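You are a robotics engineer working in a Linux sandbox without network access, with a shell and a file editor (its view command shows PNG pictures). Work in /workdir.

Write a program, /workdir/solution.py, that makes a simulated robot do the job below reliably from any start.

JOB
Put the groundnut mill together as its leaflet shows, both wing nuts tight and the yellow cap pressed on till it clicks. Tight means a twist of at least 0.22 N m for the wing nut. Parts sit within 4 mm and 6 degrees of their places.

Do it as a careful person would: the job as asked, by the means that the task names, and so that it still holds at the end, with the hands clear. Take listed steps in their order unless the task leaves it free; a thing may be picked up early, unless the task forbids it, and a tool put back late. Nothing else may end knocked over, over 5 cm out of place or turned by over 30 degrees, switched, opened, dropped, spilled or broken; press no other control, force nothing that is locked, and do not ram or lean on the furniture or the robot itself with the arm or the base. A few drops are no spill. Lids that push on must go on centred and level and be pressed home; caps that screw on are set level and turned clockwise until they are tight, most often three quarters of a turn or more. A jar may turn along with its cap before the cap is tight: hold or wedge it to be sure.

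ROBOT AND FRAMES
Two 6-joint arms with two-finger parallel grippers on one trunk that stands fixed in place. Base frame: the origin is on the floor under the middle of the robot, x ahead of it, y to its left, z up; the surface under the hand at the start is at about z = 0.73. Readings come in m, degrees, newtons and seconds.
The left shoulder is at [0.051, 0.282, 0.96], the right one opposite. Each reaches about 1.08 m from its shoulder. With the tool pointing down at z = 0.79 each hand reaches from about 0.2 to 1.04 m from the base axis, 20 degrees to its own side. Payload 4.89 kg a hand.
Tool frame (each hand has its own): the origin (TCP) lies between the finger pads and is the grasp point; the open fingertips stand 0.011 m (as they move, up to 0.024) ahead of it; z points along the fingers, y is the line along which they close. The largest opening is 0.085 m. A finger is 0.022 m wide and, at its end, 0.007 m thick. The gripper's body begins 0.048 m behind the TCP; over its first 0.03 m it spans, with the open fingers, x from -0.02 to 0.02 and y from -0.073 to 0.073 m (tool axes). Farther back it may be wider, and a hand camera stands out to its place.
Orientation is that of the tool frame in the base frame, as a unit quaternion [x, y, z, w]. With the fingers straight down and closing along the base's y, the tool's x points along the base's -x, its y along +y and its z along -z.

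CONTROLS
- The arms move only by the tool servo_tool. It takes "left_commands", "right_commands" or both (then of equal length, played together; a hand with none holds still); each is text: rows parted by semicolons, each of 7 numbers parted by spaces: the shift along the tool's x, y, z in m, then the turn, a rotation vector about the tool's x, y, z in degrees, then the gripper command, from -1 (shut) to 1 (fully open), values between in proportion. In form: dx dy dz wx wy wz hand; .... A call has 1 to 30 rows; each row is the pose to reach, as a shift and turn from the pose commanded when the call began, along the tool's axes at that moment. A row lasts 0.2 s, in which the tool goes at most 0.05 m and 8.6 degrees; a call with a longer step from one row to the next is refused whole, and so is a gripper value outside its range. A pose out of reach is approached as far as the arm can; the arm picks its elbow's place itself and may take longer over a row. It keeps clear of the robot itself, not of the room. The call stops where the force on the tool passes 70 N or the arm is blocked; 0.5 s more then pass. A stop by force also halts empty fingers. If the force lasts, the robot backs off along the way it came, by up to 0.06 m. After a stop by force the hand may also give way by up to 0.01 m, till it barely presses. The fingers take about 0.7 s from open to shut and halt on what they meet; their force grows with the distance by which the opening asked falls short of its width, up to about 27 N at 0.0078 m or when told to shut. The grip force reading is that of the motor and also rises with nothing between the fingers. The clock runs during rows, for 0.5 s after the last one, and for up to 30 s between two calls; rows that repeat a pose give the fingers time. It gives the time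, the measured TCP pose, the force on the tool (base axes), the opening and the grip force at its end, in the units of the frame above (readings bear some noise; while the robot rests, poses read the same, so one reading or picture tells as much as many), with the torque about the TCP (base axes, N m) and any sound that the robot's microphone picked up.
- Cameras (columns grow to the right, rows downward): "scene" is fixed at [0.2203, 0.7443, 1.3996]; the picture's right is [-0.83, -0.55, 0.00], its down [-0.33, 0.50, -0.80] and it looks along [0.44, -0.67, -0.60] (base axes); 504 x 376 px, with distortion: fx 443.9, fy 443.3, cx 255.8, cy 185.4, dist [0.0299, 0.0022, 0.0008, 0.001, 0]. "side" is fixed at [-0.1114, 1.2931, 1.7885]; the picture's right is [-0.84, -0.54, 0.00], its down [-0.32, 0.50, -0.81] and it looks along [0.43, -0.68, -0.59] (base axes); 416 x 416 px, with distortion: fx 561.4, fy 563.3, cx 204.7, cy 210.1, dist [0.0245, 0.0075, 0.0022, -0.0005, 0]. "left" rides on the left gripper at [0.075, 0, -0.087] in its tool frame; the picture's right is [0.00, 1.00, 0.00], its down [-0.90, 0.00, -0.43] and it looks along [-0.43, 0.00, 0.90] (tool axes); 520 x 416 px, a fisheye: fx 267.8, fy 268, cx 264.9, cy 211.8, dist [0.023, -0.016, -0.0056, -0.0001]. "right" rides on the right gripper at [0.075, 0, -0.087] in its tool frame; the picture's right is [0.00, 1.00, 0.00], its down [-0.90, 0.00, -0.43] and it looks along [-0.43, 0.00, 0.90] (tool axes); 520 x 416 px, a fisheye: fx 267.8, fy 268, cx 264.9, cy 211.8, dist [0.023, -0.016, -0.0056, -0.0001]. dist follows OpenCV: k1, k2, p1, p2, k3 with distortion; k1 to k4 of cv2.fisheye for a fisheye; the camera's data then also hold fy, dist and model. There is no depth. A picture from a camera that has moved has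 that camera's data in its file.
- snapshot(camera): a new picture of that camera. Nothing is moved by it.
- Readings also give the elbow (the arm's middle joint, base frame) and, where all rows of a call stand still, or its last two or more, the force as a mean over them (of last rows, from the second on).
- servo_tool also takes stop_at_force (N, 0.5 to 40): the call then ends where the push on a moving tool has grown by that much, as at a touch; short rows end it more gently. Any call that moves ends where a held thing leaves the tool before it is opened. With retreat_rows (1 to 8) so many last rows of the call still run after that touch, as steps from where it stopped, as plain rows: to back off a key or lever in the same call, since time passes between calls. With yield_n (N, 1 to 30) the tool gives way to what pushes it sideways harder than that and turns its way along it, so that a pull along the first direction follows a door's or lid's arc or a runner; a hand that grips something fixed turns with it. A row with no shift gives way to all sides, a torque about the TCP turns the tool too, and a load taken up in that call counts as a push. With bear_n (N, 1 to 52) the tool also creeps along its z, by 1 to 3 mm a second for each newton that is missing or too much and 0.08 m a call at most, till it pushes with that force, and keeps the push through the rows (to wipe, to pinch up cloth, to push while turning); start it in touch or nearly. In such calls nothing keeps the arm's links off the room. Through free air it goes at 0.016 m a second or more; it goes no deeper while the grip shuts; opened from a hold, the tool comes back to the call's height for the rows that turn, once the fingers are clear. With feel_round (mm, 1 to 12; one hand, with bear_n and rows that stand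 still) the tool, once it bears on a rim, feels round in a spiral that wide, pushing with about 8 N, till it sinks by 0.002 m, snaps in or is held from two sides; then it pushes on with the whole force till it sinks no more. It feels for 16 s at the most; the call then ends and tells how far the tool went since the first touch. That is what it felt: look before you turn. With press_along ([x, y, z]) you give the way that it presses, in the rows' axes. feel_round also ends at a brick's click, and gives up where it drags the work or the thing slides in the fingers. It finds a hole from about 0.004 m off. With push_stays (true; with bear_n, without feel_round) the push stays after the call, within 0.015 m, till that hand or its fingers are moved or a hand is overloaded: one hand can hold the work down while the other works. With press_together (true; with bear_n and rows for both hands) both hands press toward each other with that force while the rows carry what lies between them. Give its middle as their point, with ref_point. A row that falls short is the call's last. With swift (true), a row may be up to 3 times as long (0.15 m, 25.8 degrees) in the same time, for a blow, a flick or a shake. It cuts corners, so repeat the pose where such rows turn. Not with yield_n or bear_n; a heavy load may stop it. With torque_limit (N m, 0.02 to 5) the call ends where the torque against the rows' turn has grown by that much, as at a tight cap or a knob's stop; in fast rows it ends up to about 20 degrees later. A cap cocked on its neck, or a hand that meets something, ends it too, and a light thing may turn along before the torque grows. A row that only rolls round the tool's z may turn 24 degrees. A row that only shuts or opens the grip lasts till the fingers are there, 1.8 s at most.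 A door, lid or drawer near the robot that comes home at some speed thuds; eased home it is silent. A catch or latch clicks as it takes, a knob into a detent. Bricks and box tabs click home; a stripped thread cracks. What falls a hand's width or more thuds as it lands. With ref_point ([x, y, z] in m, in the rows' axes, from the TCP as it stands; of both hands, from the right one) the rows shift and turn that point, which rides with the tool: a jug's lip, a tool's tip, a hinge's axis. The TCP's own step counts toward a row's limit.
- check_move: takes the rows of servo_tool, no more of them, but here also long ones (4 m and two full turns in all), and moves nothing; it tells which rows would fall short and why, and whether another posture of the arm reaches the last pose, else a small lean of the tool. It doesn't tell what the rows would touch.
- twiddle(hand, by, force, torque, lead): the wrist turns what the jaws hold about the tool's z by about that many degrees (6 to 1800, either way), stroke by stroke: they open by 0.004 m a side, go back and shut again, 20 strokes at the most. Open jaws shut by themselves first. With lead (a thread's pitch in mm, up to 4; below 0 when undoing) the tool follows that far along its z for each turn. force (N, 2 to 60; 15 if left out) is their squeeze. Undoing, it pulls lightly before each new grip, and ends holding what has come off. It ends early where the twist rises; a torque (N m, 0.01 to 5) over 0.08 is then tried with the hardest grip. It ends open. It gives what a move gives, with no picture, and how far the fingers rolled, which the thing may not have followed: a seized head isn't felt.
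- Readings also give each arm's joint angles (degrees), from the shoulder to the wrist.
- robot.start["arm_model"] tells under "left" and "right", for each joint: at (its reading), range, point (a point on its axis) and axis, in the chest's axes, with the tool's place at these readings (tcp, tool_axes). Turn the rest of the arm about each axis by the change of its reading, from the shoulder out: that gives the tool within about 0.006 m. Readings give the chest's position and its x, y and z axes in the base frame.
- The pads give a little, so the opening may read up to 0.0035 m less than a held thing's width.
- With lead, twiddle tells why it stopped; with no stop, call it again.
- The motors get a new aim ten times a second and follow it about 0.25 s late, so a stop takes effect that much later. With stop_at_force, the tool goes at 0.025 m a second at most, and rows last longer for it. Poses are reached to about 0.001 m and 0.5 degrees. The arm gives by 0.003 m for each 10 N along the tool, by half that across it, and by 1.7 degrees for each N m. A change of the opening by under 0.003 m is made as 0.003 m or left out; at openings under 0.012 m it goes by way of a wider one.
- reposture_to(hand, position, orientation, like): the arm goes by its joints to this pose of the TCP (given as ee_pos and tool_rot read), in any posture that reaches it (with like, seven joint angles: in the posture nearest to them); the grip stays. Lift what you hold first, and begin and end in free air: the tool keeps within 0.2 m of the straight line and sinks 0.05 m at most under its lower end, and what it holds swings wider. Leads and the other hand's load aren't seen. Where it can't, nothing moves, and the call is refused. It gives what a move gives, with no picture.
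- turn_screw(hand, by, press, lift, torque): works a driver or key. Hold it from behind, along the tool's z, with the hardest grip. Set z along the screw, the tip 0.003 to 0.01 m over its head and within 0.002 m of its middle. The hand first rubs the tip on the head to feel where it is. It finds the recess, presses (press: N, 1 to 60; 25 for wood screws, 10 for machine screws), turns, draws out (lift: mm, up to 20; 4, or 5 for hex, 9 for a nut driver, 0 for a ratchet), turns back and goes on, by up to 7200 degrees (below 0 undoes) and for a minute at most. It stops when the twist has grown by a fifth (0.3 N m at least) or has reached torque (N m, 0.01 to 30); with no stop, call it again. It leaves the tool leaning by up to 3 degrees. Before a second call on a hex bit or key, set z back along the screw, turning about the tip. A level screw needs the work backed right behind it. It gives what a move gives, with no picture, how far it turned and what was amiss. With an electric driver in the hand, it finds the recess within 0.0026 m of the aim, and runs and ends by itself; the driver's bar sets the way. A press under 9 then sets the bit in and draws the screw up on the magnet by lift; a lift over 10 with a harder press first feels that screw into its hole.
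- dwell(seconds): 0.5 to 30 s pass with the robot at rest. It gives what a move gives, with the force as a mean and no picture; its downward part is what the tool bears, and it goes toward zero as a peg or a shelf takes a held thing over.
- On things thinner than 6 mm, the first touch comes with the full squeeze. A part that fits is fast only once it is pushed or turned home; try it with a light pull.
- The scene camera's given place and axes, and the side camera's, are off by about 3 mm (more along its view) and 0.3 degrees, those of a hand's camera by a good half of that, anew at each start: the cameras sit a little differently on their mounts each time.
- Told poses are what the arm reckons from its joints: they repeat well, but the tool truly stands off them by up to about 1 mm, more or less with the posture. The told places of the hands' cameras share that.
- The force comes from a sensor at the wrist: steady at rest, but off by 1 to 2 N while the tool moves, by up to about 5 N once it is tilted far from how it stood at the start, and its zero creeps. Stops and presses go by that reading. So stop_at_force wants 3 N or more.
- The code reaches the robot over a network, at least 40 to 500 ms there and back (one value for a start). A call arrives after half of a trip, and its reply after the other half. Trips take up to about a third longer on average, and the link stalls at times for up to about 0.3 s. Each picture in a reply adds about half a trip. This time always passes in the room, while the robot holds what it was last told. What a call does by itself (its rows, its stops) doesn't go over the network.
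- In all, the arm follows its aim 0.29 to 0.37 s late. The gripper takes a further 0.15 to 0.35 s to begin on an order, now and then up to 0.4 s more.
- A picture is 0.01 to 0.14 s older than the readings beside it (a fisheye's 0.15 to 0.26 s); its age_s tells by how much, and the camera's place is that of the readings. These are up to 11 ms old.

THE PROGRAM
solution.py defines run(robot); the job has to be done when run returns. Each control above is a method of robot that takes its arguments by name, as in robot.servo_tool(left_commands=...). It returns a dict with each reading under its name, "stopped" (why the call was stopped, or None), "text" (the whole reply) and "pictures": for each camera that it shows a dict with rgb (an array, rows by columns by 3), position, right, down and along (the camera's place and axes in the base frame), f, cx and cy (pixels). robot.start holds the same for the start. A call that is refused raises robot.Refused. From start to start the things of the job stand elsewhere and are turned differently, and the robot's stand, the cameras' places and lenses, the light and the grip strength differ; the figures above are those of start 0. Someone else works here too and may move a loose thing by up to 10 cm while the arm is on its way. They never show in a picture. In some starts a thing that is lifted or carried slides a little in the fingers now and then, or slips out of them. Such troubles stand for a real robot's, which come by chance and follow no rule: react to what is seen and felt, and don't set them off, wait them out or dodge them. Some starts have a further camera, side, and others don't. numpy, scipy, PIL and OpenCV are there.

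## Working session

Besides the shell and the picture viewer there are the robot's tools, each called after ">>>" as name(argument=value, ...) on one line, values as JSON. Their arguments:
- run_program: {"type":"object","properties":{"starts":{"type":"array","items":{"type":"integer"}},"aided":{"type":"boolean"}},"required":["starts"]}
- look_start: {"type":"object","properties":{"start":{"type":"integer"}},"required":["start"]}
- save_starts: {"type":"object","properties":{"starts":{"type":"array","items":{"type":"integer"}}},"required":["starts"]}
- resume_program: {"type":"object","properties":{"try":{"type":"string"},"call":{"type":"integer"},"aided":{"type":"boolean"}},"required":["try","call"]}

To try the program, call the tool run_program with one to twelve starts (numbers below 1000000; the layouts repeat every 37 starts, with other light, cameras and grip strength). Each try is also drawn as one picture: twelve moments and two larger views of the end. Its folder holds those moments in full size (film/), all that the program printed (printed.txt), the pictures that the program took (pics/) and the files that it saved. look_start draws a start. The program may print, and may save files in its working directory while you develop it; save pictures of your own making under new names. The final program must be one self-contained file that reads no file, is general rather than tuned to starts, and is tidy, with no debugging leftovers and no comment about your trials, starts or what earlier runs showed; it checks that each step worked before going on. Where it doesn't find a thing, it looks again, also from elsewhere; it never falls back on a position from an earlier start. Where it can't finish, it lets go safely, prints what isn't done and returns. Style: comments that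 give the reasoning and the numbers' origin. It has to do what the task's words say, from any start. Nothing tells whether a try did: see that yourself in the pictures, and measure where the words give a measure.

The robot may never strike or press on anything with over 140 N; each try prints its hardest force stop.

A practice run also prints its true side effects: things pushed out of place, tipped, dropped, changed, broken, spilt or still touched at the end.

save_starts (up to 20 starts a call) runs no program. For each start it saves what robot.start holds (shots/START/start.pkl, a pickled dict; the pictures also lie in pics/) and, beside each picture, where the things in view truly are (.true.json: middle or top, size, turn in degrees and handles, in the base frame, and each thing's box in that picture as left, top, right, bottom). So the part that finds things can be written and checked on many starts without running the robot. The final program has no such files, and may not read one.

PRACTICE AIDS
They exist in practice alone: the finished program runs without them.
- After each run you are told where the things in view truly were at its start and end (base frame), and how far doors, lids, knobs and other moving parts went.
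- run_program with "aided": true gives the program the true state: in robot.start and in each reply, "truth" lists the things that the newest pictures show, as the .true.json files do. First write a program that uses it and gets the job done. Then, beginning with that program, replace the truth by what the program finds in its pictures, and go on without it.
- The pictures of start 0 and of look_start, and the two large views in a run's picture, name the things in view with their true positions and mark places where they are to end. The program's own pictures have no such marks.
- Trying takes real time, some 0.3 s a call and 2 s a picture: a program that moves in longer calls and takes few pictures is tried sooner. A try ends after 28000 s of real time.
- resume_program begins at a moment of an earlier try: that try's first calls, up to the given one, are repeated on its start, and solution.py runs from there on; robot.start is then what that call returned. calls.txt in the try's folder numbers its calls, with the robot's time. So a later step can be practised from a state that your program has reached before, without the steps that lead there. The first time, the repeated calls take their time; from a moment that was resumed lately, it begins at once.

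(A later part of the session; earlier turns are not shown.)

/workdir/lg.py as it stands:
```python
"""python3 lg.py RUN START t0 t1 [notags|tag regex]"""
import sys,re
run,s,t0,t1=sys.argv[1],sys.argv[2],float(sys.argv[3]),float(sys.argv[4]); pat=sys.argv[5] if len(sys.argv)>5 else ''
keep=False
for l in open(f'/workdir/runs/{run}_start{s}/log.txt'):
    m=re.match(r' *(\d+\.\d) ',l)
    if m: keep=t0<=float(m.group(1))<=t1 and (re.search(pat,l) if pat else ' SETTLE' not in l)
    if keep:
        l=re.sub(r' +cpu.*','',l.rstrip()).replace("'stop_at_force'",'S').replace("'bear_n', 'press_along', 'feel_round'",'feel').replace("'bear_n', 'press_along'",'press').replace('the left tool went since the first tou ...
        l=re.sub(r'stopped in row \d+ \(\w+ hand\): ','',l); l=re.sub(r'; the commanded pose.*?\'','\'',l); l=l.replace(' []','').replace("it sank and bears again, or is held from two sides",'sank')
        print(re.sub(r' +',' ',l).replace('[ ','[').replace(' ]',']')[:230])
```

View /workdir/v/a.png

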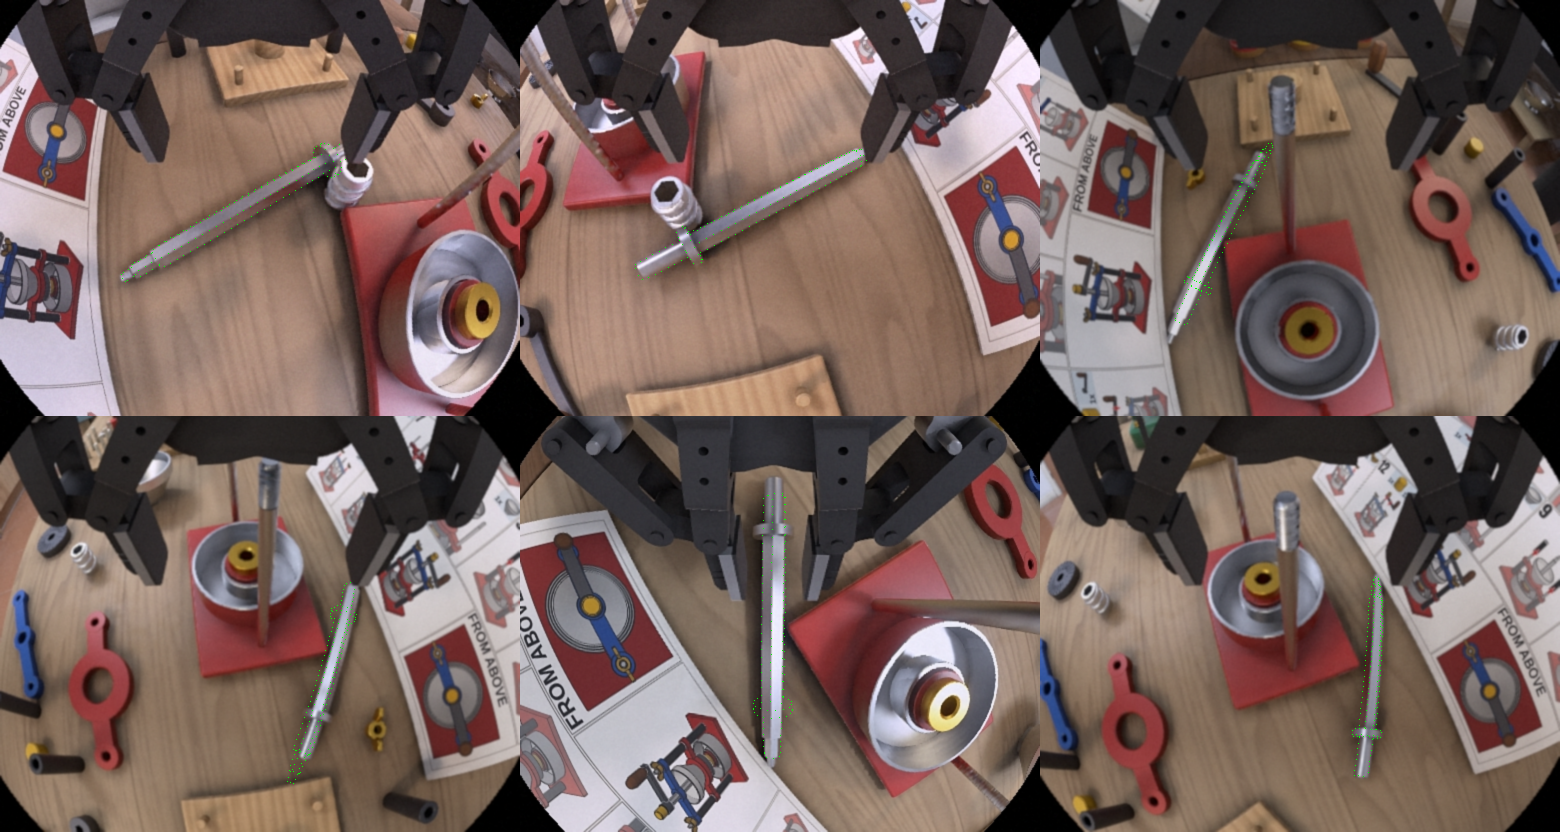

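```bash
cd /workdir; python3 lg.py 028 9 1680 2050 'PLAN|RETRY|TOPPLED|REFIT|INJECT|FOUND' | grep -v -E '^ (base|bush|pan|burr|worm|spacer|plate|hopper|spindle|holder)|REFIT spindle' | cut -c1-170; echo; python3 lg.py 028 11 1290 1500 'PLAN|RETRY|TOPPLED|REFIT|INJECT|FOUND' | grep -v -E '^ (base|bush|pan|burr|worm|spacer|plate|hopper|spindle|holder)|REFIT spindle' | cut -c1-170; echo;  python3 lg.py 028 12 130 1100 'PLAN|RETRY|TOPPLED|REFIT|INJECT|FOUND' | grep -v -E '^ (base|pan|burr|worm|spacer|plate|spindle|holder|bridge|crank|cap|wing|hemmed)|REFIT spindle' | cut -c1-170
```

```text
1690.2 PLAN spacer [0.8951 -0.1183 0.7619] left cost 2.0/4.1 tilt 30->30 roll 10->1 rise 0.008 goal [0.8167 0.1745 0.82]
1699.0 REFIT spacer [0.8933 -0.1188 0.7619] sup 0.61 moved [-1.8 -0.6 0.] rot [0. 0. 0.] ERR [-1.7 -0.8 -0.1] tilt 0/0.0 [257]
1740.5 PLAN crank [0.5911 -0.0273 0.759] left cost 2.5/3.0 tilt 0->0 roll 49->26 rise 0.000 goal [0.644 0.2536 0.73]
1750.1 REFIT crank [0.5899 -0.0291 0.759] sup 0.47 moved [-1.2 -1.8 0.] rot [0. 0. -0.1] ERR [-1.1 -0.1 0.] yaw 0.4 tilt 0/0.0 [261]
1769.3 RETRY why there is no way to take the bridge
1841.4 FOUND
 bridge [0.5239 0.0622 0.7356] lean 0 ERR [-0.1 1.2 -0.4] yaw 0.2 tilt 0/0.0
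 crank [0.6593 0.2136 0.759] lean 0 ERR [-1.7 -1.4 0.] yaw 0.1 tilt 0/0.0
 cap [0.6708 -0.1582 0.7386] lean 0
 wing nut [0.8346 -0.0214 0.7507] lean 0 ERR [-4.4 -1.4 11.7] yaw -1.2 tilt 0/0.0
 wing nut [0.5778 -0.1549 0.7387] lean 0 ERR [-0.2 1.1 -0.3] yaw -0.3 tilt 0/0.0
 hemmed
1841.4 PLAN bridge [0.5239 0.0622 0.7356] left cost 0.8/0.8 tilt 0->0 roll 114->101 rise 0.000 goal [0.8013 0.1019 0.885]
1867.3 PLAN bridge [0.5239 0.0622 0.7356] left cost 0.3/0.4 tilt 0->0 roll -66->-68 rise 0.000 goal [0.555 0.065 0.7297]
1878.0 REFIT bridge [0.5223 0.0614 0.7356] sup 0.72 moved [-1.6 -0.7 0.] rot [0. 0. 0.1] ERR [-1.7 0.4 -0.4] yaw 0.3 tilt 0/0.0 [284]
1894.6 PLAN bridge [0.555 0.065 0.7356] left cost 0.1/0.2 tilt 0->0 roll -68->-67 rise 0.000 goal [0.525 0.065 0.7297]
1898.4 REFIT bridge [0.555 0.0653 0.7356] sup 0.74 moved [0. 0.3 0.] rot [0. 0. 0.] ERR [-2. 0.3 -0.4] yaw 0.2 tilt 0/0.0 [285]
1915.3 PLAN bridge [0.525 0.065 0.7356] left cost 0.3/0.3 tilt 0->0 roll -67->-68 rise 0.000 goal [0.555 0.065 0.7297]
1919.2 REFIT bridge [0.525 0.0653 0.7356] sup 0.73 moved [-0. 0.3 0.] rot [0. 0. -0.] ERR [-1. 0.3 -0.4] yaw 0.2 tilt 0/0.0 [286]
1936.0 PLAN bridge [0.555 0.065 0.7356] left cost 0.3/0.3 tilt 0->0 roll 112->113 rise 0.000 goal [0.525 0.065 0.7297]
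1945.3 REFIT bridge [0.5548 0.0647 0.7356] sup 0.73 moved [-0.2 -0.3 0.] rot [0. 0. 0.2] ERR [-1.2 -0.3 -0.4] yaw 0.4 tilt 0/0.0 [287]
1962.0 PLAN bridge [0.525 0.065 0.7356] left cost 0.0/0.1 tilt 0->0 roll -67->-68 rise 0.000 goal [0.555 0.065 0.7297]
1971.2 REFIT bridge [0.5245 0.0655 0.7356] sup 0.69 moved [-0.5 0.5 0.] rot [0. 0. 0.] ERR [-1.5 -0.5 -0.4] yaw 0.2 tilt 0/0.0 [288]
1987.9 PLAN bridge [0.555 0.065 0.7356] left cost 0.4/0.4 tilt 0->0 roll 112->113 rise 0.000 goal [0.525 0.065 0.7297]
1997.1 REFIT bridge [0.5553 0.0649 0.7356] sup 0.71 moved [0.3 -0.1 0.] rot [0. 0. 0.1] ERR [-0.7 -0.1 -0.4] yaw 0.3 tilt 0/0.0 [289]
2014.0 PLAN bridge [0.525 0.065 0.7356] left cost 0.0/0.1 tilt 0->0 roll -67->-68 rise 0.000 goal [0.555 0.065 0.7297]
2023.3 REFIT bridge [0.5244 0.0651 0.7356] sup 0.72 moved [-0.6 0.1 0.] rot [0. 0. 0.1] ERR [-1.6 0.1 -0.4] yaw 0.3 tilt 0/0.0 [290]
2039.7 PLAN bridge [0.555 0.065 0.7356] left cost 0.2/0.2 tilt 0->0 roll -68->-67 rise 0.000 goal [0.525 0.065 0.7297]
2043.6 REFIT bridge [0.5548 0.0657 0.7356] sup 0.72 moved [-0.2 0.7 0.] rot [0. 0. -0.4] ERR [-1.2 -0.3 -0.4] yaw -0.2 tilt 0/0.0 [291]

1356.0 RETRY why there is no way to take the crank
1423.1 FOUND
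 bridge [0.8028 0.0792 0.8909] lean 0 ERR [-0.2 -0.8 -0.1] yaw -0.1 tilt 0/0.0
 wing nut [0.8039 0.0112 0.9058] lean 0 ERR [0.9 -0.8 -0.2] yaw -2.8 tilt 0/0.0
 wing nut [0.8017 0.1472 0.9059] lean 0 ERR [0.7 -0.8 -0.1] yaw -0.5 tilt 0/0.0
 crank [0.9069 -0.0513 0.759] lean 0 ERR [-0.1 0.7 0.] yaw -0.3 tilt 0/0.0
 cap [0.6954 -0.1475 0.7386] lean 0
 hemmed
1423.1 PLAN crank [0.9069 -0.0513 0.759] right cost 4.2/5.7 tilt 15->15 roll 161->165 rise 0.000 goal [0.8032 0.0784 0.924]
1437.6 PLAN crank [0.9069 -0.0513 0.759] right cost 4.1/5.6 tilt 15->15 roll 161->164 rise 0.000 goal [0.8028 0.0797 0.924]
1446.5 REFIT crank [0.9063 -0.0509 0.759] sup 0.41 moved [-0.6 0.4 0.] rot [0. 0. 0.8] ERR [-0.7 1.1 0.] yaw 0.5 tilt 0/0.0 [135]
1485.3 PLAN cap [0.6954 -0.1475 0.7386] left cost 0.7/0.7 tilt 0->0 roll 108->106 rise 0.000 goal [0.8028 0.0793 0.946]

 138.4 INJECT bush foot 0.072
 138.4 RETRY why the bush slipped out of the fingers
 212.7 FOUND
 hopper [0.8083 0.3566 0.7599] lean 0 ERR [167.3 13.6 -0.1] tilt 59/0.0
 bush [0.5656 0.3548 0.7426] lean 79 ERR [0.6 -0.2 -1.4] tilt 78/79.0
 248.8 TOPPLED bush [0.5644 0.3546 0.7424] sup 0.36 moved [-1.2 -0.2 -0.1] rot [0.4 0.8 -1.1] ERR [-0.6 -0.4 -1.6] tilt 78/78.1 [44, 45]
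 248.8 RETRY why there is no way to take the bush
 325.0 FOUND
 hopper [0.81 0.3545 0.7599] lean 0 ERR [169. 11.5 -0.1] tilt 59/0.0
 bush [0.5658 0.3551 0.7444] lean 77 ERR [0.8 0.1 0.4] tilt 78/76.8
 360.2 TOPPLED bush [0.5649 0.3542 0.7421] sup 0.33 moved [-1. -0.9 -2.4] rot [-1.1 -2.1 0.2] ERR [-0.1 -0.8 -1.9] tilt 78/79.2 [66, 67]
 360.2 RETRY why there is no way to take the bush
 436.1 FOUND
 hopper [0.8121 0.3597 0.7599] lean 0 ERR [171.1 16.7 -0.1] tilt 59/0.0
 bush [0.5651 0.3552 0.7435] lean 75 ERR [0.1 0.2 -0.5] tilt 78/74.9
 471.0 TOPPLED bush [0.566 0.3547 0.7441] sup 0.34 moved [0.9 -0.5 0.5] rot [-3.5 -7.4 0.5] ERR [1. -0.3 0.1] tilt 78/83.0 [88, 89]
 471.0 PLAN burr [0.5125 0.3466 0.7372] left cost 0.1/1.3 tilt 0->0 roll -21->-5 rise 0.000 goal [0.585 0.215 0.7297]
 479.1 REFIT burr [0.5128 0.3486 0.7372] sup 0.47 moved [0.3 2. 0.] rot [0. 0. 2.4] ERR [-0.2 -0.4 0.2] yaw -0.3 tilt 0/0.0 [90]
 498.0 PLAN bush [0.566 0.3547 0.7442] left cost 3.2/6.0 tilt 45->38 roll -41->14 rise 0.009 goal [0.7285 0.1429 0.749]
 509.2 PLAN bush [0.566 0.3547 0.7442] left cost 3.2/6.5 tilt 45->38 roll -41->-158 rise 0.009 goal [0.7287 0.144 0.749]
 517.9 REFIT bush [0.5673 0.3515 0.7442] sup 0.38 moved [1.3 -3.3 0.] rot [-0. -0. 2.7] ERR [1.3 -0.5 0.2] tilt 79/83.0 [93]
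 517.9 PLAN bush [0.5673 0.3515 0.7442] left cost 4.5/6.8 tilt 55->28 roll 145->23 rise 0.008 goal [0.7287 0.144 0.749]
 526.1 REFIT bush [0.5667 0.3528 0.7442] sup 0.31 moved [-0.7 1.3 0.] rot [0. -0. 1.6] ERR [0.7 0.8 0.2] tilt 79/83.0 [94]
 581.5 REFIT bush [0.7285 0.1437 0.7667] sup 0.51 moved [0.2 0.2 0.] rot [0. 0. 0.] ERR [0.5 -0.3 -0.3] tilt 0/0.0 [96, 97]
 581.5 PLAN hopper [0.8121 0.3597 0.7599] left cost 2.0/6.1 tilt 30->30 roll 4->3 rise 0.000 goal [0.51 0.32 0.73]
 591.8 REFIT hopper [0.8146 0.3686 0.7599] sup 0.23 moved [2.4 8.9 0.] rot [0. 0. 0.] ERR [173.6 25.6 -0.1] tilt 59/0.0 [98]
 591.8 PLAN hopper [0.8146 0.3686 0.7599] left cost 2.0/6.1 tilt 30->30 roll 44->43 rise 0.000 goal [0.51 0.32 0.73]
 597.9 REFIT hopper [0.8206 0.3646 0.7599] sup 0.42 moved [6.1 -4. 0.] rot [0. 0. 0.] ERR [179.6 21.6 -0.1] tilt 59/0.0 [99]
 597.9 PLAN hopper [0.8206 0.3646 0.7599] left cost 2.0/6.2 tilt 30->30 roll 28->24 rise 0.000 goal [0.51 0.32 0.73]
 603.2 REFIT hopper [0.8138 0.3698 0.7599] sup 0.36 moved [-6.9 5.2 0.] rot [0. 0. 0.] ERR [172.8 26.8 -0.1] tilt 59/0.0 [100]
 603.2 PLAN hopper [0.8138 0.3698 0.7599] left cost 2.0/6.1 tilt 30->30 roll 44->43 rise 0.000 goal [0.51 0.32 0.73]
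 608.4 REFIT hopper [0.8206 0.3676 0.7599] sup 0.28 moved [6.8 -2.2 0.] rot [0. 0. 0.] ERR [179.6 24.6 -0.1] tilt 59/0.0 [101]
 608.4 PLAN hopper [0.8206 0.3676 0.7599] left cost 2.0/6.2 tilt 30->30 roll 45->43 rise 0.000 goal [0.51 0.32 0.73]
 611.5 REFIT hopper [0.8242 0.3631 0.7599] sup 0.45 moved [3.6 -4.5 0.] rot [0. 0. 0.] ERR [183.2 20.1 -0.1] tilt 59/0.0 [102]
 611.5 PLAN hopper [0.8242 0.3631 0.7599] left cost 2.0/6.2 tilt 30->30 roll 28->24 rise 0.000 goal [0.51 0.32 0.73]
 616.7 REFIT hopper [0.8168 0.3716 0.7599] sup 0.28 moved [-7.4 8.5 0.] rot [0. 0. 0.] ERR [175.8 28.6 -0.1] tilt 59/0.0 [103]
 616.7 RETRY why the hopper cannot be made out
 692.0 FOUND
 bush [0.7283 0.1431 0.7667] lean 0 ERR [0.3 -0.9 -0.3] tilt 0/0.0
 hopper [0.8075 0.3535 0.7599] lean 0 ERR [166.5 10.5 -0.1] tilt 59/0.0
 692.0 PLAN hopper [0.8075 0.3535 0.7599] left cost 2.7/7.2 tilt 30->30 roll 113->121 rise 0.000 goal [0.51 0.32 0.73]
 725.7 REFIT hopper [0.8057 0.3562 0.7599] sup 0.12 moved [-1.7 2.7 0.] rot [0. 0. 0.] ERR [164.7 13.2 -0.1] tilt 59/0.0 [124]
 725.7 RETRY why the hopper is not where it was
 801.6 FOUND
 bush [0.7287 0.1434 0.7667] lean 0 ERR [0.7 -0.6 -0.3] tilt 0/0.0
 hopper [0.81 0.3544 0.7599] lean 0 ERR [169. 11.4 -0.1] tilt 59/0.0
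 801.6 PLAN hopper [0.81 0.3544 0.7599] left cost 2.7/7.3 tilt 30->30 roll 59->55 rise 0.000 goal [0.51 0.32 0.73]
 837.6 REFIT hopper [0.817 0.3543 0.7599] sup 0.13 moved [7. -0.1 0.] rot [0. 0. 0.] ERR [176. 11.3 -0.1] tilt 59/0.0 [145]
 837.6 RETRY why the hopper is not where it was
 912.6 FOUND
 bush [0.7283 0.1432 0.7667] lean 0 ERR [0.3 -0.8 -0.3] tilt 0/0.0
 hopper [0.8047 0.3745 0.7599] lean 0 ERR [163.7 31.5 -0.1] tilt 59/0.0
 912.6 PLAN hopper [0.8047 0.3745 0.7599] left cost 2.7/6.8 tilt 30->30 roll 111->121 rise 0.000 goal [0.51 0.32 0.73]
 948.3 REFIT hopper [0.8052 0.3742 0.7599] sup 0.04 moved [0.5 -0.4 0.] rot [0. 0. 0.] ERR [164.2 31.2 -0.1] tilt 59/0.0 [166]
 948.3 RETRY why the hopper is not where it was
1024.1 FOUND
 bush [0.7282 0.1425 0.7667] lean 0 ERR [0.2 -1.5 -0.3] tilt 0/0.0
 hopper [0.6233 0.3688 0.7599] lean 0 ERR [-17.7 25.8 -0.1] tilt 59/0.0
1024.1 PLAN pan [0.8173 0.3666 0.7469] left cost 0.7/0.7 tilt 0->0 roll 84->82 rise 0.000 goal [0.7282 0.1425 0.744]
1060.1 REFIT bush [0.7284 0.1438 0.7667] sup 0.46 moved [0.2 -0. 0.] rot [0. 0. 0.] ERR [0.4 -0.2 -0.3] tilt 0/0.0 [187, 188]
1060.1 PLAN pan [0.8173 0.3666 0.7469] left cost 0.1/0.1 tilt 0->0 roll 69->67 rise 0.000 goal [0.7283 0.1438 0.744]
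1068.5 REFIT pan [0.8179 0.3686 0.7469] sup 0.60 moved [0.6 2. 0.] rot [0. 0. 0.] ERR [-0.1 -0.4 -0.1] tilt 0/0.0 [189]
```

```bash
cd /workdir; python3 lg.py 028 12 1760 2600 'PLAN|RETRY|TOPPLED|REFIT|INJECT|FOUND|SEATED|LOAD|LOWERED|MILL' | grep -v -E '^ (base|bush|pan|burr|worm|spacer|plate|spindle|holder|bridge|crank|cap|wing|hemmed)' | cut -c1-190; tail -32 runs/028_start12/log.txt | cut -c1-160 | grep -v '\^\^'
```

```text
1763.2 LOAD spacer [0.7167 0.2108 0.9573] sup 0.59 moved [0.2 -0.1 -0.7] rot [0.1 -0.5 -0.] ERR [-0.3 -0.2 0.3] tilt 0/0.7 why 0.60 [285]
1772.8 LOWERED foot 0.1096 through 0.0718
1776.9 LOWERED foot 0.0684 through 0.0718
1790.5 MILL base [0.7283 0.1439 0.8232] sup 0.45 moved [-0. -0.1 0.] rot [0. 0. 0.1] ERR [0.3 -0.1 0.2] yaw 0.0 tilt 0/0.0 [286, 287]
1790.5 REFIT spindle [0.728 0.1434 0.8514] sup 0.49 moved [-0.1 -0.2 0.] rot [0. 0. -1.5] ERR [-0. -0.6 -0.6] yaw 1.7 tilt 0/0.0 [286, 287]
1790.5 SEATED spacer [0.716 0.211 0.7762] sup 0.51 moved [-0.4 0.1 0.3] rot [0. 0. 0.] ERR [1. -0. 0.2] tilt 0/0.0 colour 0.5046 [286, 287]
1790.5 PLAN plate [0.5835 0.0615 0.7356] right cost 2.0/5.6 tilt 30->30 roll 79->91 rise 0.047 goal [0.7283 0.1439 0.808]
1802.3 REFIT plate [0.5836 0.0624 0.7356] sup 0.53 moved [0.1 0.9 0.] rot [0. 0. -0.] ERR [-0.4 0.4 -0.4] yaw -0.1 tilt 0/0.0 [288]
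1819.9 LOAD plate [0.7287 0.1434 0.9671] sup 0.54 moved [1.2 -0.1 -0.1] rot [0.1 -0.4 -0.1] ERR [-0.3 0.4 0.1] yaw 0.3 tilt 0/0.2 why 0.54 [289]
1828.7 LOAD plate [0.7285 0.1439 0.9162] sup 0.51 moved [0.1 -0. -0.] rot [-0. -0.2 0.] ERR [-0.5 -0.1 0.2] yaw 0.2 tilt 1/0.0 why 0.51 [290]
1828.7 LOWERED foot 0.1803 through 0.128
1834.3 LOWERED foot 0.1252 through 0.128
1846.4 MILL base [0.7286 0.1443 0.8232] sup 0.44 moved [0.3 0.4 0.] rot [0. 0. 0.2] ERR [0.6 0.3 0.2] yaw 0.2 tilt 0/0.0 [291, 292]
1846.4 REFIT spindle [0.7281 0.1438 0.8514] sup 0.53 moved [-0.2 0. 0.] rot [0. 0. -1.] ERR [0.1 -0.2 -0.6] yaw 0.9 tilt 0/0.0 [291, 292]
1846.4 SEATED plate [0.7276 0.144 0.8143] sup 0.53 moved [-1. -0.3 0.4] rot [0. 0. 0.2] ERR [-0.4 -0. 0.3] yaw 0.3 tilt 0/0.0 colour 0.8276 [291, 292]
1846.4 PLAN hopper [0.6233 0.3688 0.7599] right cost 3.0/6.0 tilt 45->45 roll 10->5 rise 0.000 goal [0.7286 0.1443 0.811]
1856.6 REFIT hopper [0.6195 0.3695 0.7599] sup 0.11 moved [-3.8 0.7 0.] rot [0. 0. 0.] ERR [-21.5 26.5 -0.1] tilt 59/0.0 [293]
1856.6 RETRY why the hopper is not where it was
1934.0 MILL base [0.7287 0.1429 0.8232] sup 0.37 moved [0.1 -1.4 0.] rot [0. 0. -0.] ERR [0.7 -1.1 0.2] yaw 0.1 tilt 0/0.0 [308, 310, 312, 298]
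1934.0 FOUND
1934.0 RETRY why the hopper is not to be seen
1953.9 MILL base [0.7285 0.1435 0.8232] sup 0.36 moved [-0.2 0.7 0.] rot [0. 0. -0.2] ERR [0.5 -0.5 0.2] yaw -0.0 tilt 0/0.0 [314, 315]
1953.9 REFIT spindle [0.728 0.1438 0.8514] sup 0.34 moved [-0. 0.7 0.] rot [0. 0. 2.6] ERR [-0. -0.2 -0.6] yaw 3.2 tilt 0/0.0 [314, 315]
1953.9 SEATED hopper [0.7285 0.1424 0.842] sup 0.14 moved [0. -1.2 1.1] rot [0. 0. 0.] ERR [87.5 -200.6 82.] tilt 59/0.0 colour 0.1222 [314, 315]
1953.9 SEATED hopper [0.7293 0.1435 0.8515] sup 0.14 moved [0.8 -0.1 10.6] rot [1.4 0.6 -0.] ERR [88.3 -199.5 91.5] tilt 59/1.5 colour 0.096 [314, 315]
2029.8 MILL base [0.7283 0.1434 0.8232] sup 0.36 moved [-0.2 -0.1 0.] rot [0. 0. 0.3] ERR [0.3 -0.6 0.2] yaw 0.2 tilt 0/0.0 [322, 324, 326, 332]
2029.8 FOUND
 hopper [0.6429 0.3419 0.7616] lean 60 ERR [1.9 -1.1 1.6] tilt 59/59.8
2062.9 TOPPLED hopper [0.6421 0.3428 0.761] sup 0.31 moved [-0.8 0.9 -0.6] rot [-0.2 -0.1 0.9] ERR [1.1 -0.2 1.] tilt 59/60.0 [336, 337]
2062.9 PLAN hopper [0.6421 0.3428 0.761] left cost 1.5/4.8 tilt 19->45 roll 119->-4 rise 0.000 goal [0.7283 0.1434 0.811]
2074.3 MILL base [0.728 0.1436 0.8232] sup 0.36 moved [-0.2 0.2 0.] rot [0. 0. 0.7] ERR [0. -0.4 0.2] yaw 0.8 tilt 0/0.0 [338, 339]
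2074.3 REFIT spindle [0.7279 0.1435 0.8514] sup 0.38 moved [0.3 -0.3 0.] rot [0. 0. 0.8] ERR [-0.1 -0.5 -0.6] yaw 4.4 tilt 0/0.0 [338, 339]
2074.3 PLAN hopper [0.6421 0.3428 0.761] left cost 1.6/4.6 tilt 19->45 roll -70->-79 rise 0.000 goal [0.728 0.1436 0.811]
2083.1 REFIT hopper [0.6407 0.3427 0.761] sup 0.62 moved [-1.4 -0. 0.] rot [-0. 0. -0.5] ERR [-0.3 -0.3 1.] tilt 59/60.0 [340]
2101.7 LOAD hopper [0.7324 0.147 0.9853] sup 0.45 moved [-1.2 0.6 5.8] rot [-0.5 3.2 -0.6] ERR [1.4 0. -1.7] tilt 5/3.5 why 0.59 [341]
2119.1 LOWERED foot 0.08 through 0.084
2132.0 MILL base [0.7284 0.1425 0.8232] sup 0.28 moved [0.4 -1.1 0.] rot [0. 0. -0.] ERR [0.4 -1.5 0.2] yaw 0.6 tilt 0/0.0 [342, 343]
2132.0 REFIT spindle [0.7272 0.1429 0.8514] sup 0.32 moved [-1. 0.5 0.] rot [0. 0. 1.2] ERR [-0.8 -1.1 -0.6] yaw 4.2 tilt 0/0.0 [342, 343]
2132.0 SEATED hopper [0.7277 0.1428 0.843] sup 0.11 moved [-0.7 0.3 2.1] rot [0. 0. 0.] ERR [-1.3 -1.2 2.] tilt 0/0.0 colour 0.956 [342, 343]
2132.0 SEATED hopper [0.7282 0.1393 0.8628] sup 0.15 moved [-0.2 -3.3 21.9] rot [6.6 -0.4 -0.] ERR [-0.8 -4.7 21.8] tilt 0/6.6 colour 0.8514 [342, 343]
2132.0 RETRY why the hopper is not in its seat
2207.4 MILL base [0.7288 0.1441 0.8232] sup 0.25 moved [0.4 1.6 0.] rot [0. 0. -0.1] ERR [0.8 0.1 0.2] yaw -0.0 tilt 0/0.0 [350, 352, 354, 360]
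2207.4 FOUND
2207.4 RETRY why the hopper is not to be seen
2230.9 MILL base [0.7293 0.1409 0.8232] sup 0.28 moved [0.5 -3.2 0.] rot [0. 0. 1.4] ERR [1.3 -3.1 0.2] yaw -0.2 tilt 0/0.0 [364, 365]
2230.9 REFIT spindle [0.7259 0.142 0.8514] sup 0.37 moved [-3. 0.8 0.] rot [0. 0. -0.1] ERR [-2.1 -2. -0.6] yaw -16.7 tilt 0/0.0 [364, 365]
2230.9 SEATED hopper [0.7293 0.1404 0.8398] sup 0.00 moved [0. -0.5 -1.1] rot [0. 0. 0.] ERR [0.3 -3.6 -1.2] tilt 0/0.0 colour 0.8043 [364, 365]
2230.9 SEATED hopper [0.7294 0.141 0.9718] sup 0.07 moved [0.1 0.1 130.9] rot [0.1 0.1 -0.] ERR [0.4 -3. 130.8] tilt 0/0.7 colour 0.0791 [364, 365]
2305.6 MILL base [0.7292 0.1349 0.8232] sup 0.29 moved [-0.1 -6. 0.] rot [0. 0. 0.9] ERR [1.2 -9.1 0.2] yaw -2.2 tilt 0/0.0 [380, 382, 384, 370]
2305.6 FOUND
2305.6 RETRY why the hopper is not to be seen
2327.6 MILL base [0.7351 0.1334 0.8232] sup 0.30 moved [5.9 -1.5 0.] rot [0. 0. 0.4] ERR [7.1 -10.6 0.2] yaw -4.2 tilt 0/0.0 [386, 387]
2327.6 REFIT spindle [0.7351 0.1337 0.8514] sup 0.00 moved [0. 0. 0.] rot [0. 0. -0.] ERR [7.1 -10.3 -0.6] yaw -5.5 tilt 0/0.0 [386, 387]
2327.6 SEATED hopper [0.7351 0.1334 0.8409] sup 0.00 moved [0. 0. 0.] rot [0. 0. -0.] ERR [6.1 -10.6 -0.1] tilt 0/0.0 colour 0.9489 [386, 387]
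2327.6 SEATED hopper [0.7351 0.1334 0.9824] sup 0.00 moved [0. 0. 141.5] rot [0. 0. -0.] ERR [6.1 -10.6 141.4] tilt 0/0.0 colour 0.0605 [386, 387]
2402.8 MILL base [0.7351 0.1334 0.8232] sup 0.00 moved [0. 0. 0.] rot [0. 0. -0.] ERR [7.1 -10.6 0.2] yaw -4.5 tilt 0/0.0 [394, 396, 404, 398]
2402.8 FOUND
2402.8 RETRY why the hopper is not to be seen
2427.8 MILL base [0.7284 0.1427 0.8232] sup 0.00 moved [0. 0. 0.] rot [0. 0. 0.] ERR [0.4 -1.3 0.2] yaw -7.7 tilt 0/0.0 [408, 409]
2501.2 MILL base [0.7284 0.1427 0.8232] sup 0.00 moved [0. 0. 0.] rot [0. 0. 0.] ERR [0.4 -1.3 0.2] yaw -7.7 tilt 0/0.0 [424, 426, 428, 414]
2501.2 FOUND
During handling of the above exception, another exception occurred:

Traceback (most recent call last):
  File "solution.py", line 2043, in run
    real_run(robot)
  File "solution.py", line 1909, in run
    job.run()
  File "solution.py", line 1881, in run
    step()
  File "solution.py", line 1871, in recover
    self.check_seat(arm)
  File "solution.py", line 1528, in check_seat
    part = self.find_on_mill(self.study_mill(arm), near)
  File "solution.py", line 1459, in study_mill
    if not self.refit_mill(views, 0.002):
  File "solution.py", line 1428, in refit_mill
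    note('mill', part=base, views=views, support=support, before=self.mill[0].pose)  #dbg
  File "solution.py", line 1967, in note
    msg += ' moved %s rot %s' % ((d * 1000).round(1), (Rotation.from_matrix(R).as_rotvec(degrees=True) @ (k['arm'].pose[:3, :3] if 'arm' in k else np.eye(3))).r
  File "scipy/spatial/transform/_rotation.pyx", line 1143, in scipy.spatial.transform._rotation.Rotation.from_matrix
ValueError: Non-positive determinant (left-handed or null coordinate frame) in rotation matrix 0: [[ 0. -0.  0.]
 [-0.  0.  0.]
 [ 0.  0.  1.]].
```

```bash
cd /workdir; ls; wc -l src/*.py; cat build.py
```

```text
build.py
bundle.py
cam.py
col.pkl
dev.py
e1.py
exp1.py
exp2.py
exp3.py
exp4.py
exp5.py
exp6.py
exp7.py
lg.py
lib0.py
lib1.py
p_drop.py
pics
plan_view.py
rot.pkl
runs
shots
show.py
solution.py
src
src_025
start0
summ.py
t_a.py
t_arm.py
t_b.py
t_c.py
t_cal.py
t_col.py
t_det.py
t_det2.py
t_f.py
t_h.py
t_h2.py
t_l.py
t_lay.py
t_m.py
t_mask.py
t_reach.py
t_s.py
t_st.py
t_w.py
tools_edit.py
tools_truth.py
v
   238 src/a_shapes.py
    40 src/b_parts.py
    76 src/c_gripper.py
   232 src/d_view.py
   162 src/e_find.py
    34 src/f_stereo.py
   298 src/g_arm.py
   204 src/h_plan.py
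   629 src/i_job.py
   136 src/y_debug.py
  2049 total
"""python3 build.py [final] [resume RUN CALL] [patch FILE]: joins src/ into solution.py"""
import glob,sys,pickle,base64,zlib
A=sys.argv
final='final' in A
text=''.join(open(f).read() for f in sorted(glob.glob('/workdir/src/*.py')) if not (final and 'y_debug' in f))
if final: text=''.join(l for l in text.splitlines(True) if not l.rstrip().endswith('#dbg'))
if 'resume' in A:
    k=A.index('resume'); state=pickle.load(open(f'/workdir/runs/{A[k+1]}/states.pkl','rb'))[int(A[k+2])]
    text+='\nimport base64, zlib\nRESUME = pickle.loads(zlib.decompress(base64.b64decode(%r)))\n'%base64.b64encode(zlib.compress(pickle.dumps(state)))
if 'patch' in A: text+='\n'+open(A[A.index('patch')+1]).read()
compile(text,'solution.py','exec'); open('/workdir/solution.py','w').write(text); print(len(text.splitlines()),'lines')
```

```bash
cd /workdir; cat src/a_shapes.py src/b_parts.py
```

```text
"""Assembles the groundnut mill in the order of its leaflet.

The hand cameras find every part by fitting a solid model of it to the pictures. A planner chooses
arm, grip and path against those models and a stereo map of everything else on the table. Each part
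is lowered by touch and checked in its seat before the next one is fetched; a part that was moved,
dropped or cannot be reached is found again, stood upright or brought nearer.

Lengths are in metres, angles in degrees, poses are 4 x 4 matrices in the base frame.
"""
import collections
import contextlib
import copy
import functools
import itertools

import cv2
import numpy as np
from scipy import ndimage
from scipy.spatial import Delaunay, cKDTree
from scipy.spatial.transform import Rotation

TABLE = 0.730
X, Y, UP = np.eye(3)


class Retry(Exception):
    """A step did not work, but can be tried again after a new look."""


class Slipped(Retry):
    def __init__(self, kind):
        super().__init__(f'the {kind.name} slipped out of the fingers')
        self.kind = kind


class GiveUp(Exception):
    """The job cannot be finished."""


# ------------------------------------------------------------------------------------------ poses

def shift(x=0.0, y=0.0, z=0.0):
    T = np.eye(4)
    T[:3, 3] = x, y, z
    return T


def turn(axis, degrees):
    T = np.eye(4)
    T[:3, :3] = cv2.Rodrigues(np.radians(degrees) * np.asarray(axis, float))[0]
    return T


def inverse(T):
    out = np.eye(4)
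    out[:3, :3] = T[:3, :3].T
    out[:3, 3] = -T[:3, 3] @ T[:3, :3]
    return out


def apply(T, points):
    return np.asarray(points) @ T[:3, :3].T + T[:3, 3]


def nudge(T, step):
    """T shifted by step[:3] and turned about its own origin by step[3:] (radians), in its own axes."""
    return T @ shift(*step[:3]) @ turn(np.degrees(step[3:]), 1)


def heading(vector):
    return np.degrees(np.arctan2(vector[1], vector[0]))


def yaw_of(T):
    return heading(T[:3, 0])


def lean(T):
    """Angle between the pose's z axis and straight up."""
    return np.degrees(np.arccos(np.clip(T[2, 2], -1, 1)))


def angle_between(A, B):
    return np.degrees(np.arccos(np.clip(((A[:3, :3] * B[:3, :3]).sum() - 1) / 2, -1, 1)))


def wrap(angle, period=360):
    return (angle + period / 2) % period - period / 2


def length(vectors):
    return np.linalg.norm(vectors, axis=-1)


def unit(vectors):
    return vectors / (length(vectors)[..., None] + 1e-12)


# ----------------------------------------------------------------------------------------- solids

def outline(corners, z, spacing):
    """Points along a closed level polygon, with the unit direction of its sides there."""
    points, directions = [], []
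    for a, b in zip(corners, np.roll(corners, -1, axis=0)):
        n = max(1, round(length(b - a) / spacing))
        points.append(a + np.outer((np.arange(n) + 0.5) / n, b - a))
        directions.append(np.tile(unit(b - a), (n, 1)))
    points, directions = np.vstack(points), np.vstack(directions)
    return np.c_[points, np.full(len(points), z)], np.c_[directions, np.zeros(len(points))]


class Box:
    def __init__(self, x, y, z):
        self.low, self.high = np.transpose([x, y, z])

    def distance(self, points):
        """Signed distance, negative inside."""
        q = np.abs(points - (self.low + self.high) / 2) - (self.high - self.low) / 2
        return length(np.maximum(q, 0)) + np.minimum(q.max(-1), 0)

    def rims(self, spacing):
        (x0, y0, z0), (x1, y1, z1) = self.low, self.high
        corners = np.array([[x0, y0], [x1, y0], [x1, y1], [x0, y1]])
        return [outline(corners, z, spacing) for z in (z0, z1)]

    def flanks(self, eye, spacing):
        return []


class Round:
    """A cylinder, cone or tube along z. Radii are one number or (bottom, top); a hexagon's is to its flats."""

    def __init__(self, radius, z, bore=0.0, x=0.0, hexagon=False, hex_bore=False):
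        self.radius, self.bore = np.resize(radius, 2), np.resize(bore, 2)
        self.z, self.centre, self.hexagon, self.hex_bore = z, np.array([x, 0.0]), hexagon, hex_bore
        r = self.radius.max() / (np.cos(np.pi / 6) if hexagon else 1)
        self.low, self.high = np.array([x - r, -r, z[0]]), np.array([x + r, r, z[1]])

    def distance(self, points):
        x, y, z = points[..., 0] - self.centre[0], points[..., 1], points[..., 2]
        round_r = np.hypot(x, y)
        hex_r = np.maximum(abs(x), abs(x) / 2 + abs(y) * np.cos(np.pi / 6)) if self.hexagon or self.hex_bore else 0
        side = (hex_r if self.hexagon else round_r) - np.interp(z, self.z, self.radius)
        if self.bore[0] or self.bore[1]:
            side = np.maximum(side, np.interp(z, self.z, self.bore) - (hex_r if self.hex_bore else round_r))
        end = np.maximum(self.z[0] - z, z - self.z[1])
        return np.hypot(np.maximum(side, 0), np.maximum(end, 0)) + np.minimum(np.maximum(side, end), 0)

    def corners(self, r, hexagon, spacing):
        n = 6 if hexagon else max(12, round(2 * np.pi * r / spacing))
        a = (np.arange(n) + 0.5) * 2 * np.pi / n
        return self.centre + r / np.cos(np.pi / n) * np.c_[np.cos(a), np.sin(a)]

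    def rims(self, spacing):
        """A hexagonal bore gets three times the points: it alone tells how its part is turned."""
        circles = (self.radius, self.hexagon, spacing), (self.bore, self.hex_bore, spacing / (3 if self.hex_bore else 1))
        return [outline(self.corners(r, hexagon, step), z, step) for radii, hexagon, step in circles for r, z in zip(radii, self.z) if r]

    def flanks(self, eye, spacing):
        """The straight lines at which the side turns away from the eye; of a hexagon, its six corners."""
        (r0, r1), (z0, z1) = self.radius, self.z
        if self.hexagon:
            ends = [(c, c) for c in self.corners(r0, True, spacing)]
        else:
            away = eye[:2] - self.centre
            cosine = (r0 + (r1 - r0) * (eye[2] - z0) / (z1 - z0)) / (length(away) + 1e-9)
            angles = np.radians(heading(away)) + np.arccos(cosine) * np.array([-1, 1]) if abs(cosine) < 1 else []
            ends = [self.centre + np.outer((r0, r1), (np.cos(a), np.sin(a))) for a in angles]
        n = max(1, round((z1 - z0) / spacing))
        t = (np.arange(n)[:, None] + 0.5) / n
        lines = [(np.append(a, z0), np.append(b, z1)) for a, b in ends]
        return [(a + t * (b - a), np.tile(unit(b - a), (n, 1))) for a, b in lines]


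class Shape:
    """A union of solids."""

    def __init__(self, *solids):
        self.solids = solids
        self.low = np.min([s.low for s in solids], axis=0)
        self.high = np.max([s.high for s in solids], axis=0)

    def distance(self, points):
        return np.min([s.distance(points) for s in self.solids], axis=0)

    def hides(self, points, eye):
        """Which points the shape screens from the eye; each ray is sampled where it crosses a solid's box."""
        ray = eye - points + 1e-12
        start = 0.0012 / length(ray)
        hidden = np.zeros(len(points), bool)
        for s in self.solids:
            a, b = (s.low - points) / ray, (s.high - points) / ray
            enter, leave = np.maximum(np.minimum(a, b).max(1), start), np.minimum(np.maximum(a, b).min(1), 1)
            k = np.flatnonzero((leave > enter) & ~hidden)
            if len(k):
                t = np.linspace(enter[k], leave[k], 12, axis=1)
                hidden[k] = (s.distance(points[k, None] + t[..., None] * ray[k, None]) < -0.0002).any(1)
        return hidden


def grid(low, high, spacing):
    """The points of a regular grid that is centred in a box, as an array with one axis per coordinate."""
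    axes = [(a + b) / 2 + spacing * (np.arange(n) - (n - 1) / 2)
            for a, b in zip(low, high) for n in [int((b - a) / spacing) + 1]]
    return np.stack(np.meshgrid(*axes, indexing='ij'), -1)


class Kind(Shape):
    """One kind of part, standing as it does in the mill with its foot at z = 0.

    period is the turn about z after which it looks the same (0 if it is round); rests are the ways in
    which it can lie on a table, as an axis and the angle by which it is tipped about it. coloured is
    the piece of it that shows its colour while it stands, where that is not the whole.
    """

    def __init__(self, name, colour, period, solids, rests=(), coloured=None):
        super().__init__(*solids)
        self.name, self.colour, self.period, self.coloured = name, colour, period, coloured or self
        self.rests = [np.eye(4)] + [turn(*rest) for rest in rests]
        self.height = self.high[2]
        self.spacing = np.clip(length(self.high - self.low) / 40, 0.0012, 0.0025)

        # A rim is an edge of the union where just one of four probes round it lies inside.
        points, directions = map(np.vstack, zip(*[rim for s in solids for rim in s.rims(self.spacing)]))
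        out = np.cross(directions, UP)
        inside = sum(self.distance(points + 0.0004 * (a * out + b * UP / 2)) < 0 for a in (-1, 1) for b in (-1, 1))
        self.rim_points, self.rim_directions = points[inside == 1], directions[inside == 1]

        # The skin stands for the part among obstacles: its rims, and a point per 4 mm cell of its faces.
        points = grid(self.low, self.high, 0.0015).reshape(-1, 3)
        points = points[abs(self.distance(points) + 0.0007) < 0.0008]
        self.skin = np.vstack([self.rim_points, points[np.unique(points // 0.004, axis=0, return_index=True)[1]]])

    def edges(self, eye):
        """Points and directions of the edges that an eye (in the part's frame) may see."""
        flanks = [f for s in self.solids for f in s.flanks(eye, self.spacing)]
        points, directions = map(np.vstack, zip((self.rim_points, self.rim_directions), *flanks))
        return points, directions


# ------------------------------------------------------------------------------------------ parts
# Sizes were measured on the parts, with the hand cameras and the fingers' opening.

POSTS = (-0.068, 0.068)
ON_SIDE, UPSIDE_DOWN = (Y, 90), (Y, 180)


def bar(hub, bore, arm):
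    """The plate and the bridge: a ring with two arms that end in eyes for the posts."""
    z = (0.0003, 0.0114)
    return [Round(hub, z, bore), Box((bore + 0.002, 0.060), (-arm, arm), z), Box((-0.060, -bore - 0.002), (-arm, arm), z),
            *[Round(0.0128, z, 0.0044, x) for x in POSTS]]


BASE = Kind('base', 'red', 180, [Box((-0.0873, 0.0873), (-0.0573, 0.0573), (0, 0.0122)), Round(0.0203, (0.0122, 0.043), 0.011),
                                 *[Round(0.0035, (0.0122, 0.1864), x=x) for x in POSTS]],
            coloured=Box((-0.0875, 0.0875), (-0.0575, 0.0575), (0.006, 0.014)))
PAN = Kind('pan', 'steel', 0, [Round((0.0494, 0.050), (0, 0.0337), 0.0466), Round(0.048, (0, 0.003), 0.021),
                               Round(0.0235, (0, 0.0262), 0.0209)], [UPSIDE_DOWN], Round(0.050, (0.028, 0.035)))
BUSH = Kind('bush', 'yellow', 0, [Round(0.010, (0, 0.0343), 0.0063), Round((0.0153, 0.0159), (0.026, 0.0354), 0.0076)],
            [(Y, 77), UPSIDE_DOWN])
SPINDLE = Kind('spindle', 'steel', 60, [Round(0.0058, (0, 0.034)), Round(0.0128, (0.0345, 0.040)),
                                        Round(0.0066, (0.040, 0.173), hexagon=True), Round(0.0046, (0.173, 0.191), hexagon=True),
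                                        Round(0.0029, (0.191, 0.2008))], [(Y, 93)], Round(0.013, (0.038, 0.043)))
BURR = Kind('burr', 'dark', 60, [Round(0.029, (0.0003, 0.0147), 0.0067, hex_bore=True)])
WORM = Kind('worm', 'steel', 60, [Round((0.0115, 0.0105), (0.001, 0.0395), 0.0067, hex_bore=True)], [ON_SIDE])
SPACER = Kind('spacer', 'dark', 0, [Round(0.0087, (0, 0.0638), 0.0044)], [ON_SIDE, (Y, 70)])
PLATE = Kind('plate', 'red', 180, bar(0.0357, 0.018, 0.0098))
HOPPER = Kind('hopper', 'steel', 0, [Round(0.0152, (0, 0.009), 0.014), Round((0.0152, 0.044), (0.009, 0.047), (0.014, 0.0412)),
                                     Round(0.0441, (0.047, 0.0598), 0.0412)], [(Y, 59), UPSIDE_DOWN], Round(0.0445, (0.050, 0.061)))
BRIDGE = Kind('bridge', 'blue', 180, bar(0.0158, 0.0083, 0.0089))
NUT = Kind('wing nut', 'yellow', 180, [Round(0.0085, (0, 0.0098), 0.004), Box((-0.0194, -0.010), (-0.0019, 0.0019), (0.007, 0.0173)),
                                       Box((0.010, 0.0194), (-0.0019, 0.0019), (0.007, 0.0173))], [(X, 125), UPSIDE_DOWN])
CRANK = Kind('crank', 'dark', 360, [Round(0.013, (0, 0.0164), 0.0046, hex_bore=True), Box((0.010, 0.096), (-0.0076, 0.0076), (0, 0.0063)),
                                    Round(0.011, (0.0063, 0.058), x=0.0855)], [(X, 92), (X, -92)],
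             Shape(Round(0.013, (0, 0.016)), Box((0, 0.075), (-0.007, 0.007), (0, 0.006))))
CAP = Kind('cap', 'yellow', 0, [Round(0.0109, (0, 0.012), 0.003), Round(0.0109, (0.012, 0.0172))], [ON_SIDE, UPSIDE_DOWN])
HOLDER = Kind('holder', None, 90, [Box((-0.06, 0.06), (-0.06, 0.06), (0, 0.012)), Round(0.012, (0.012, 0.045), 0.008)])
```

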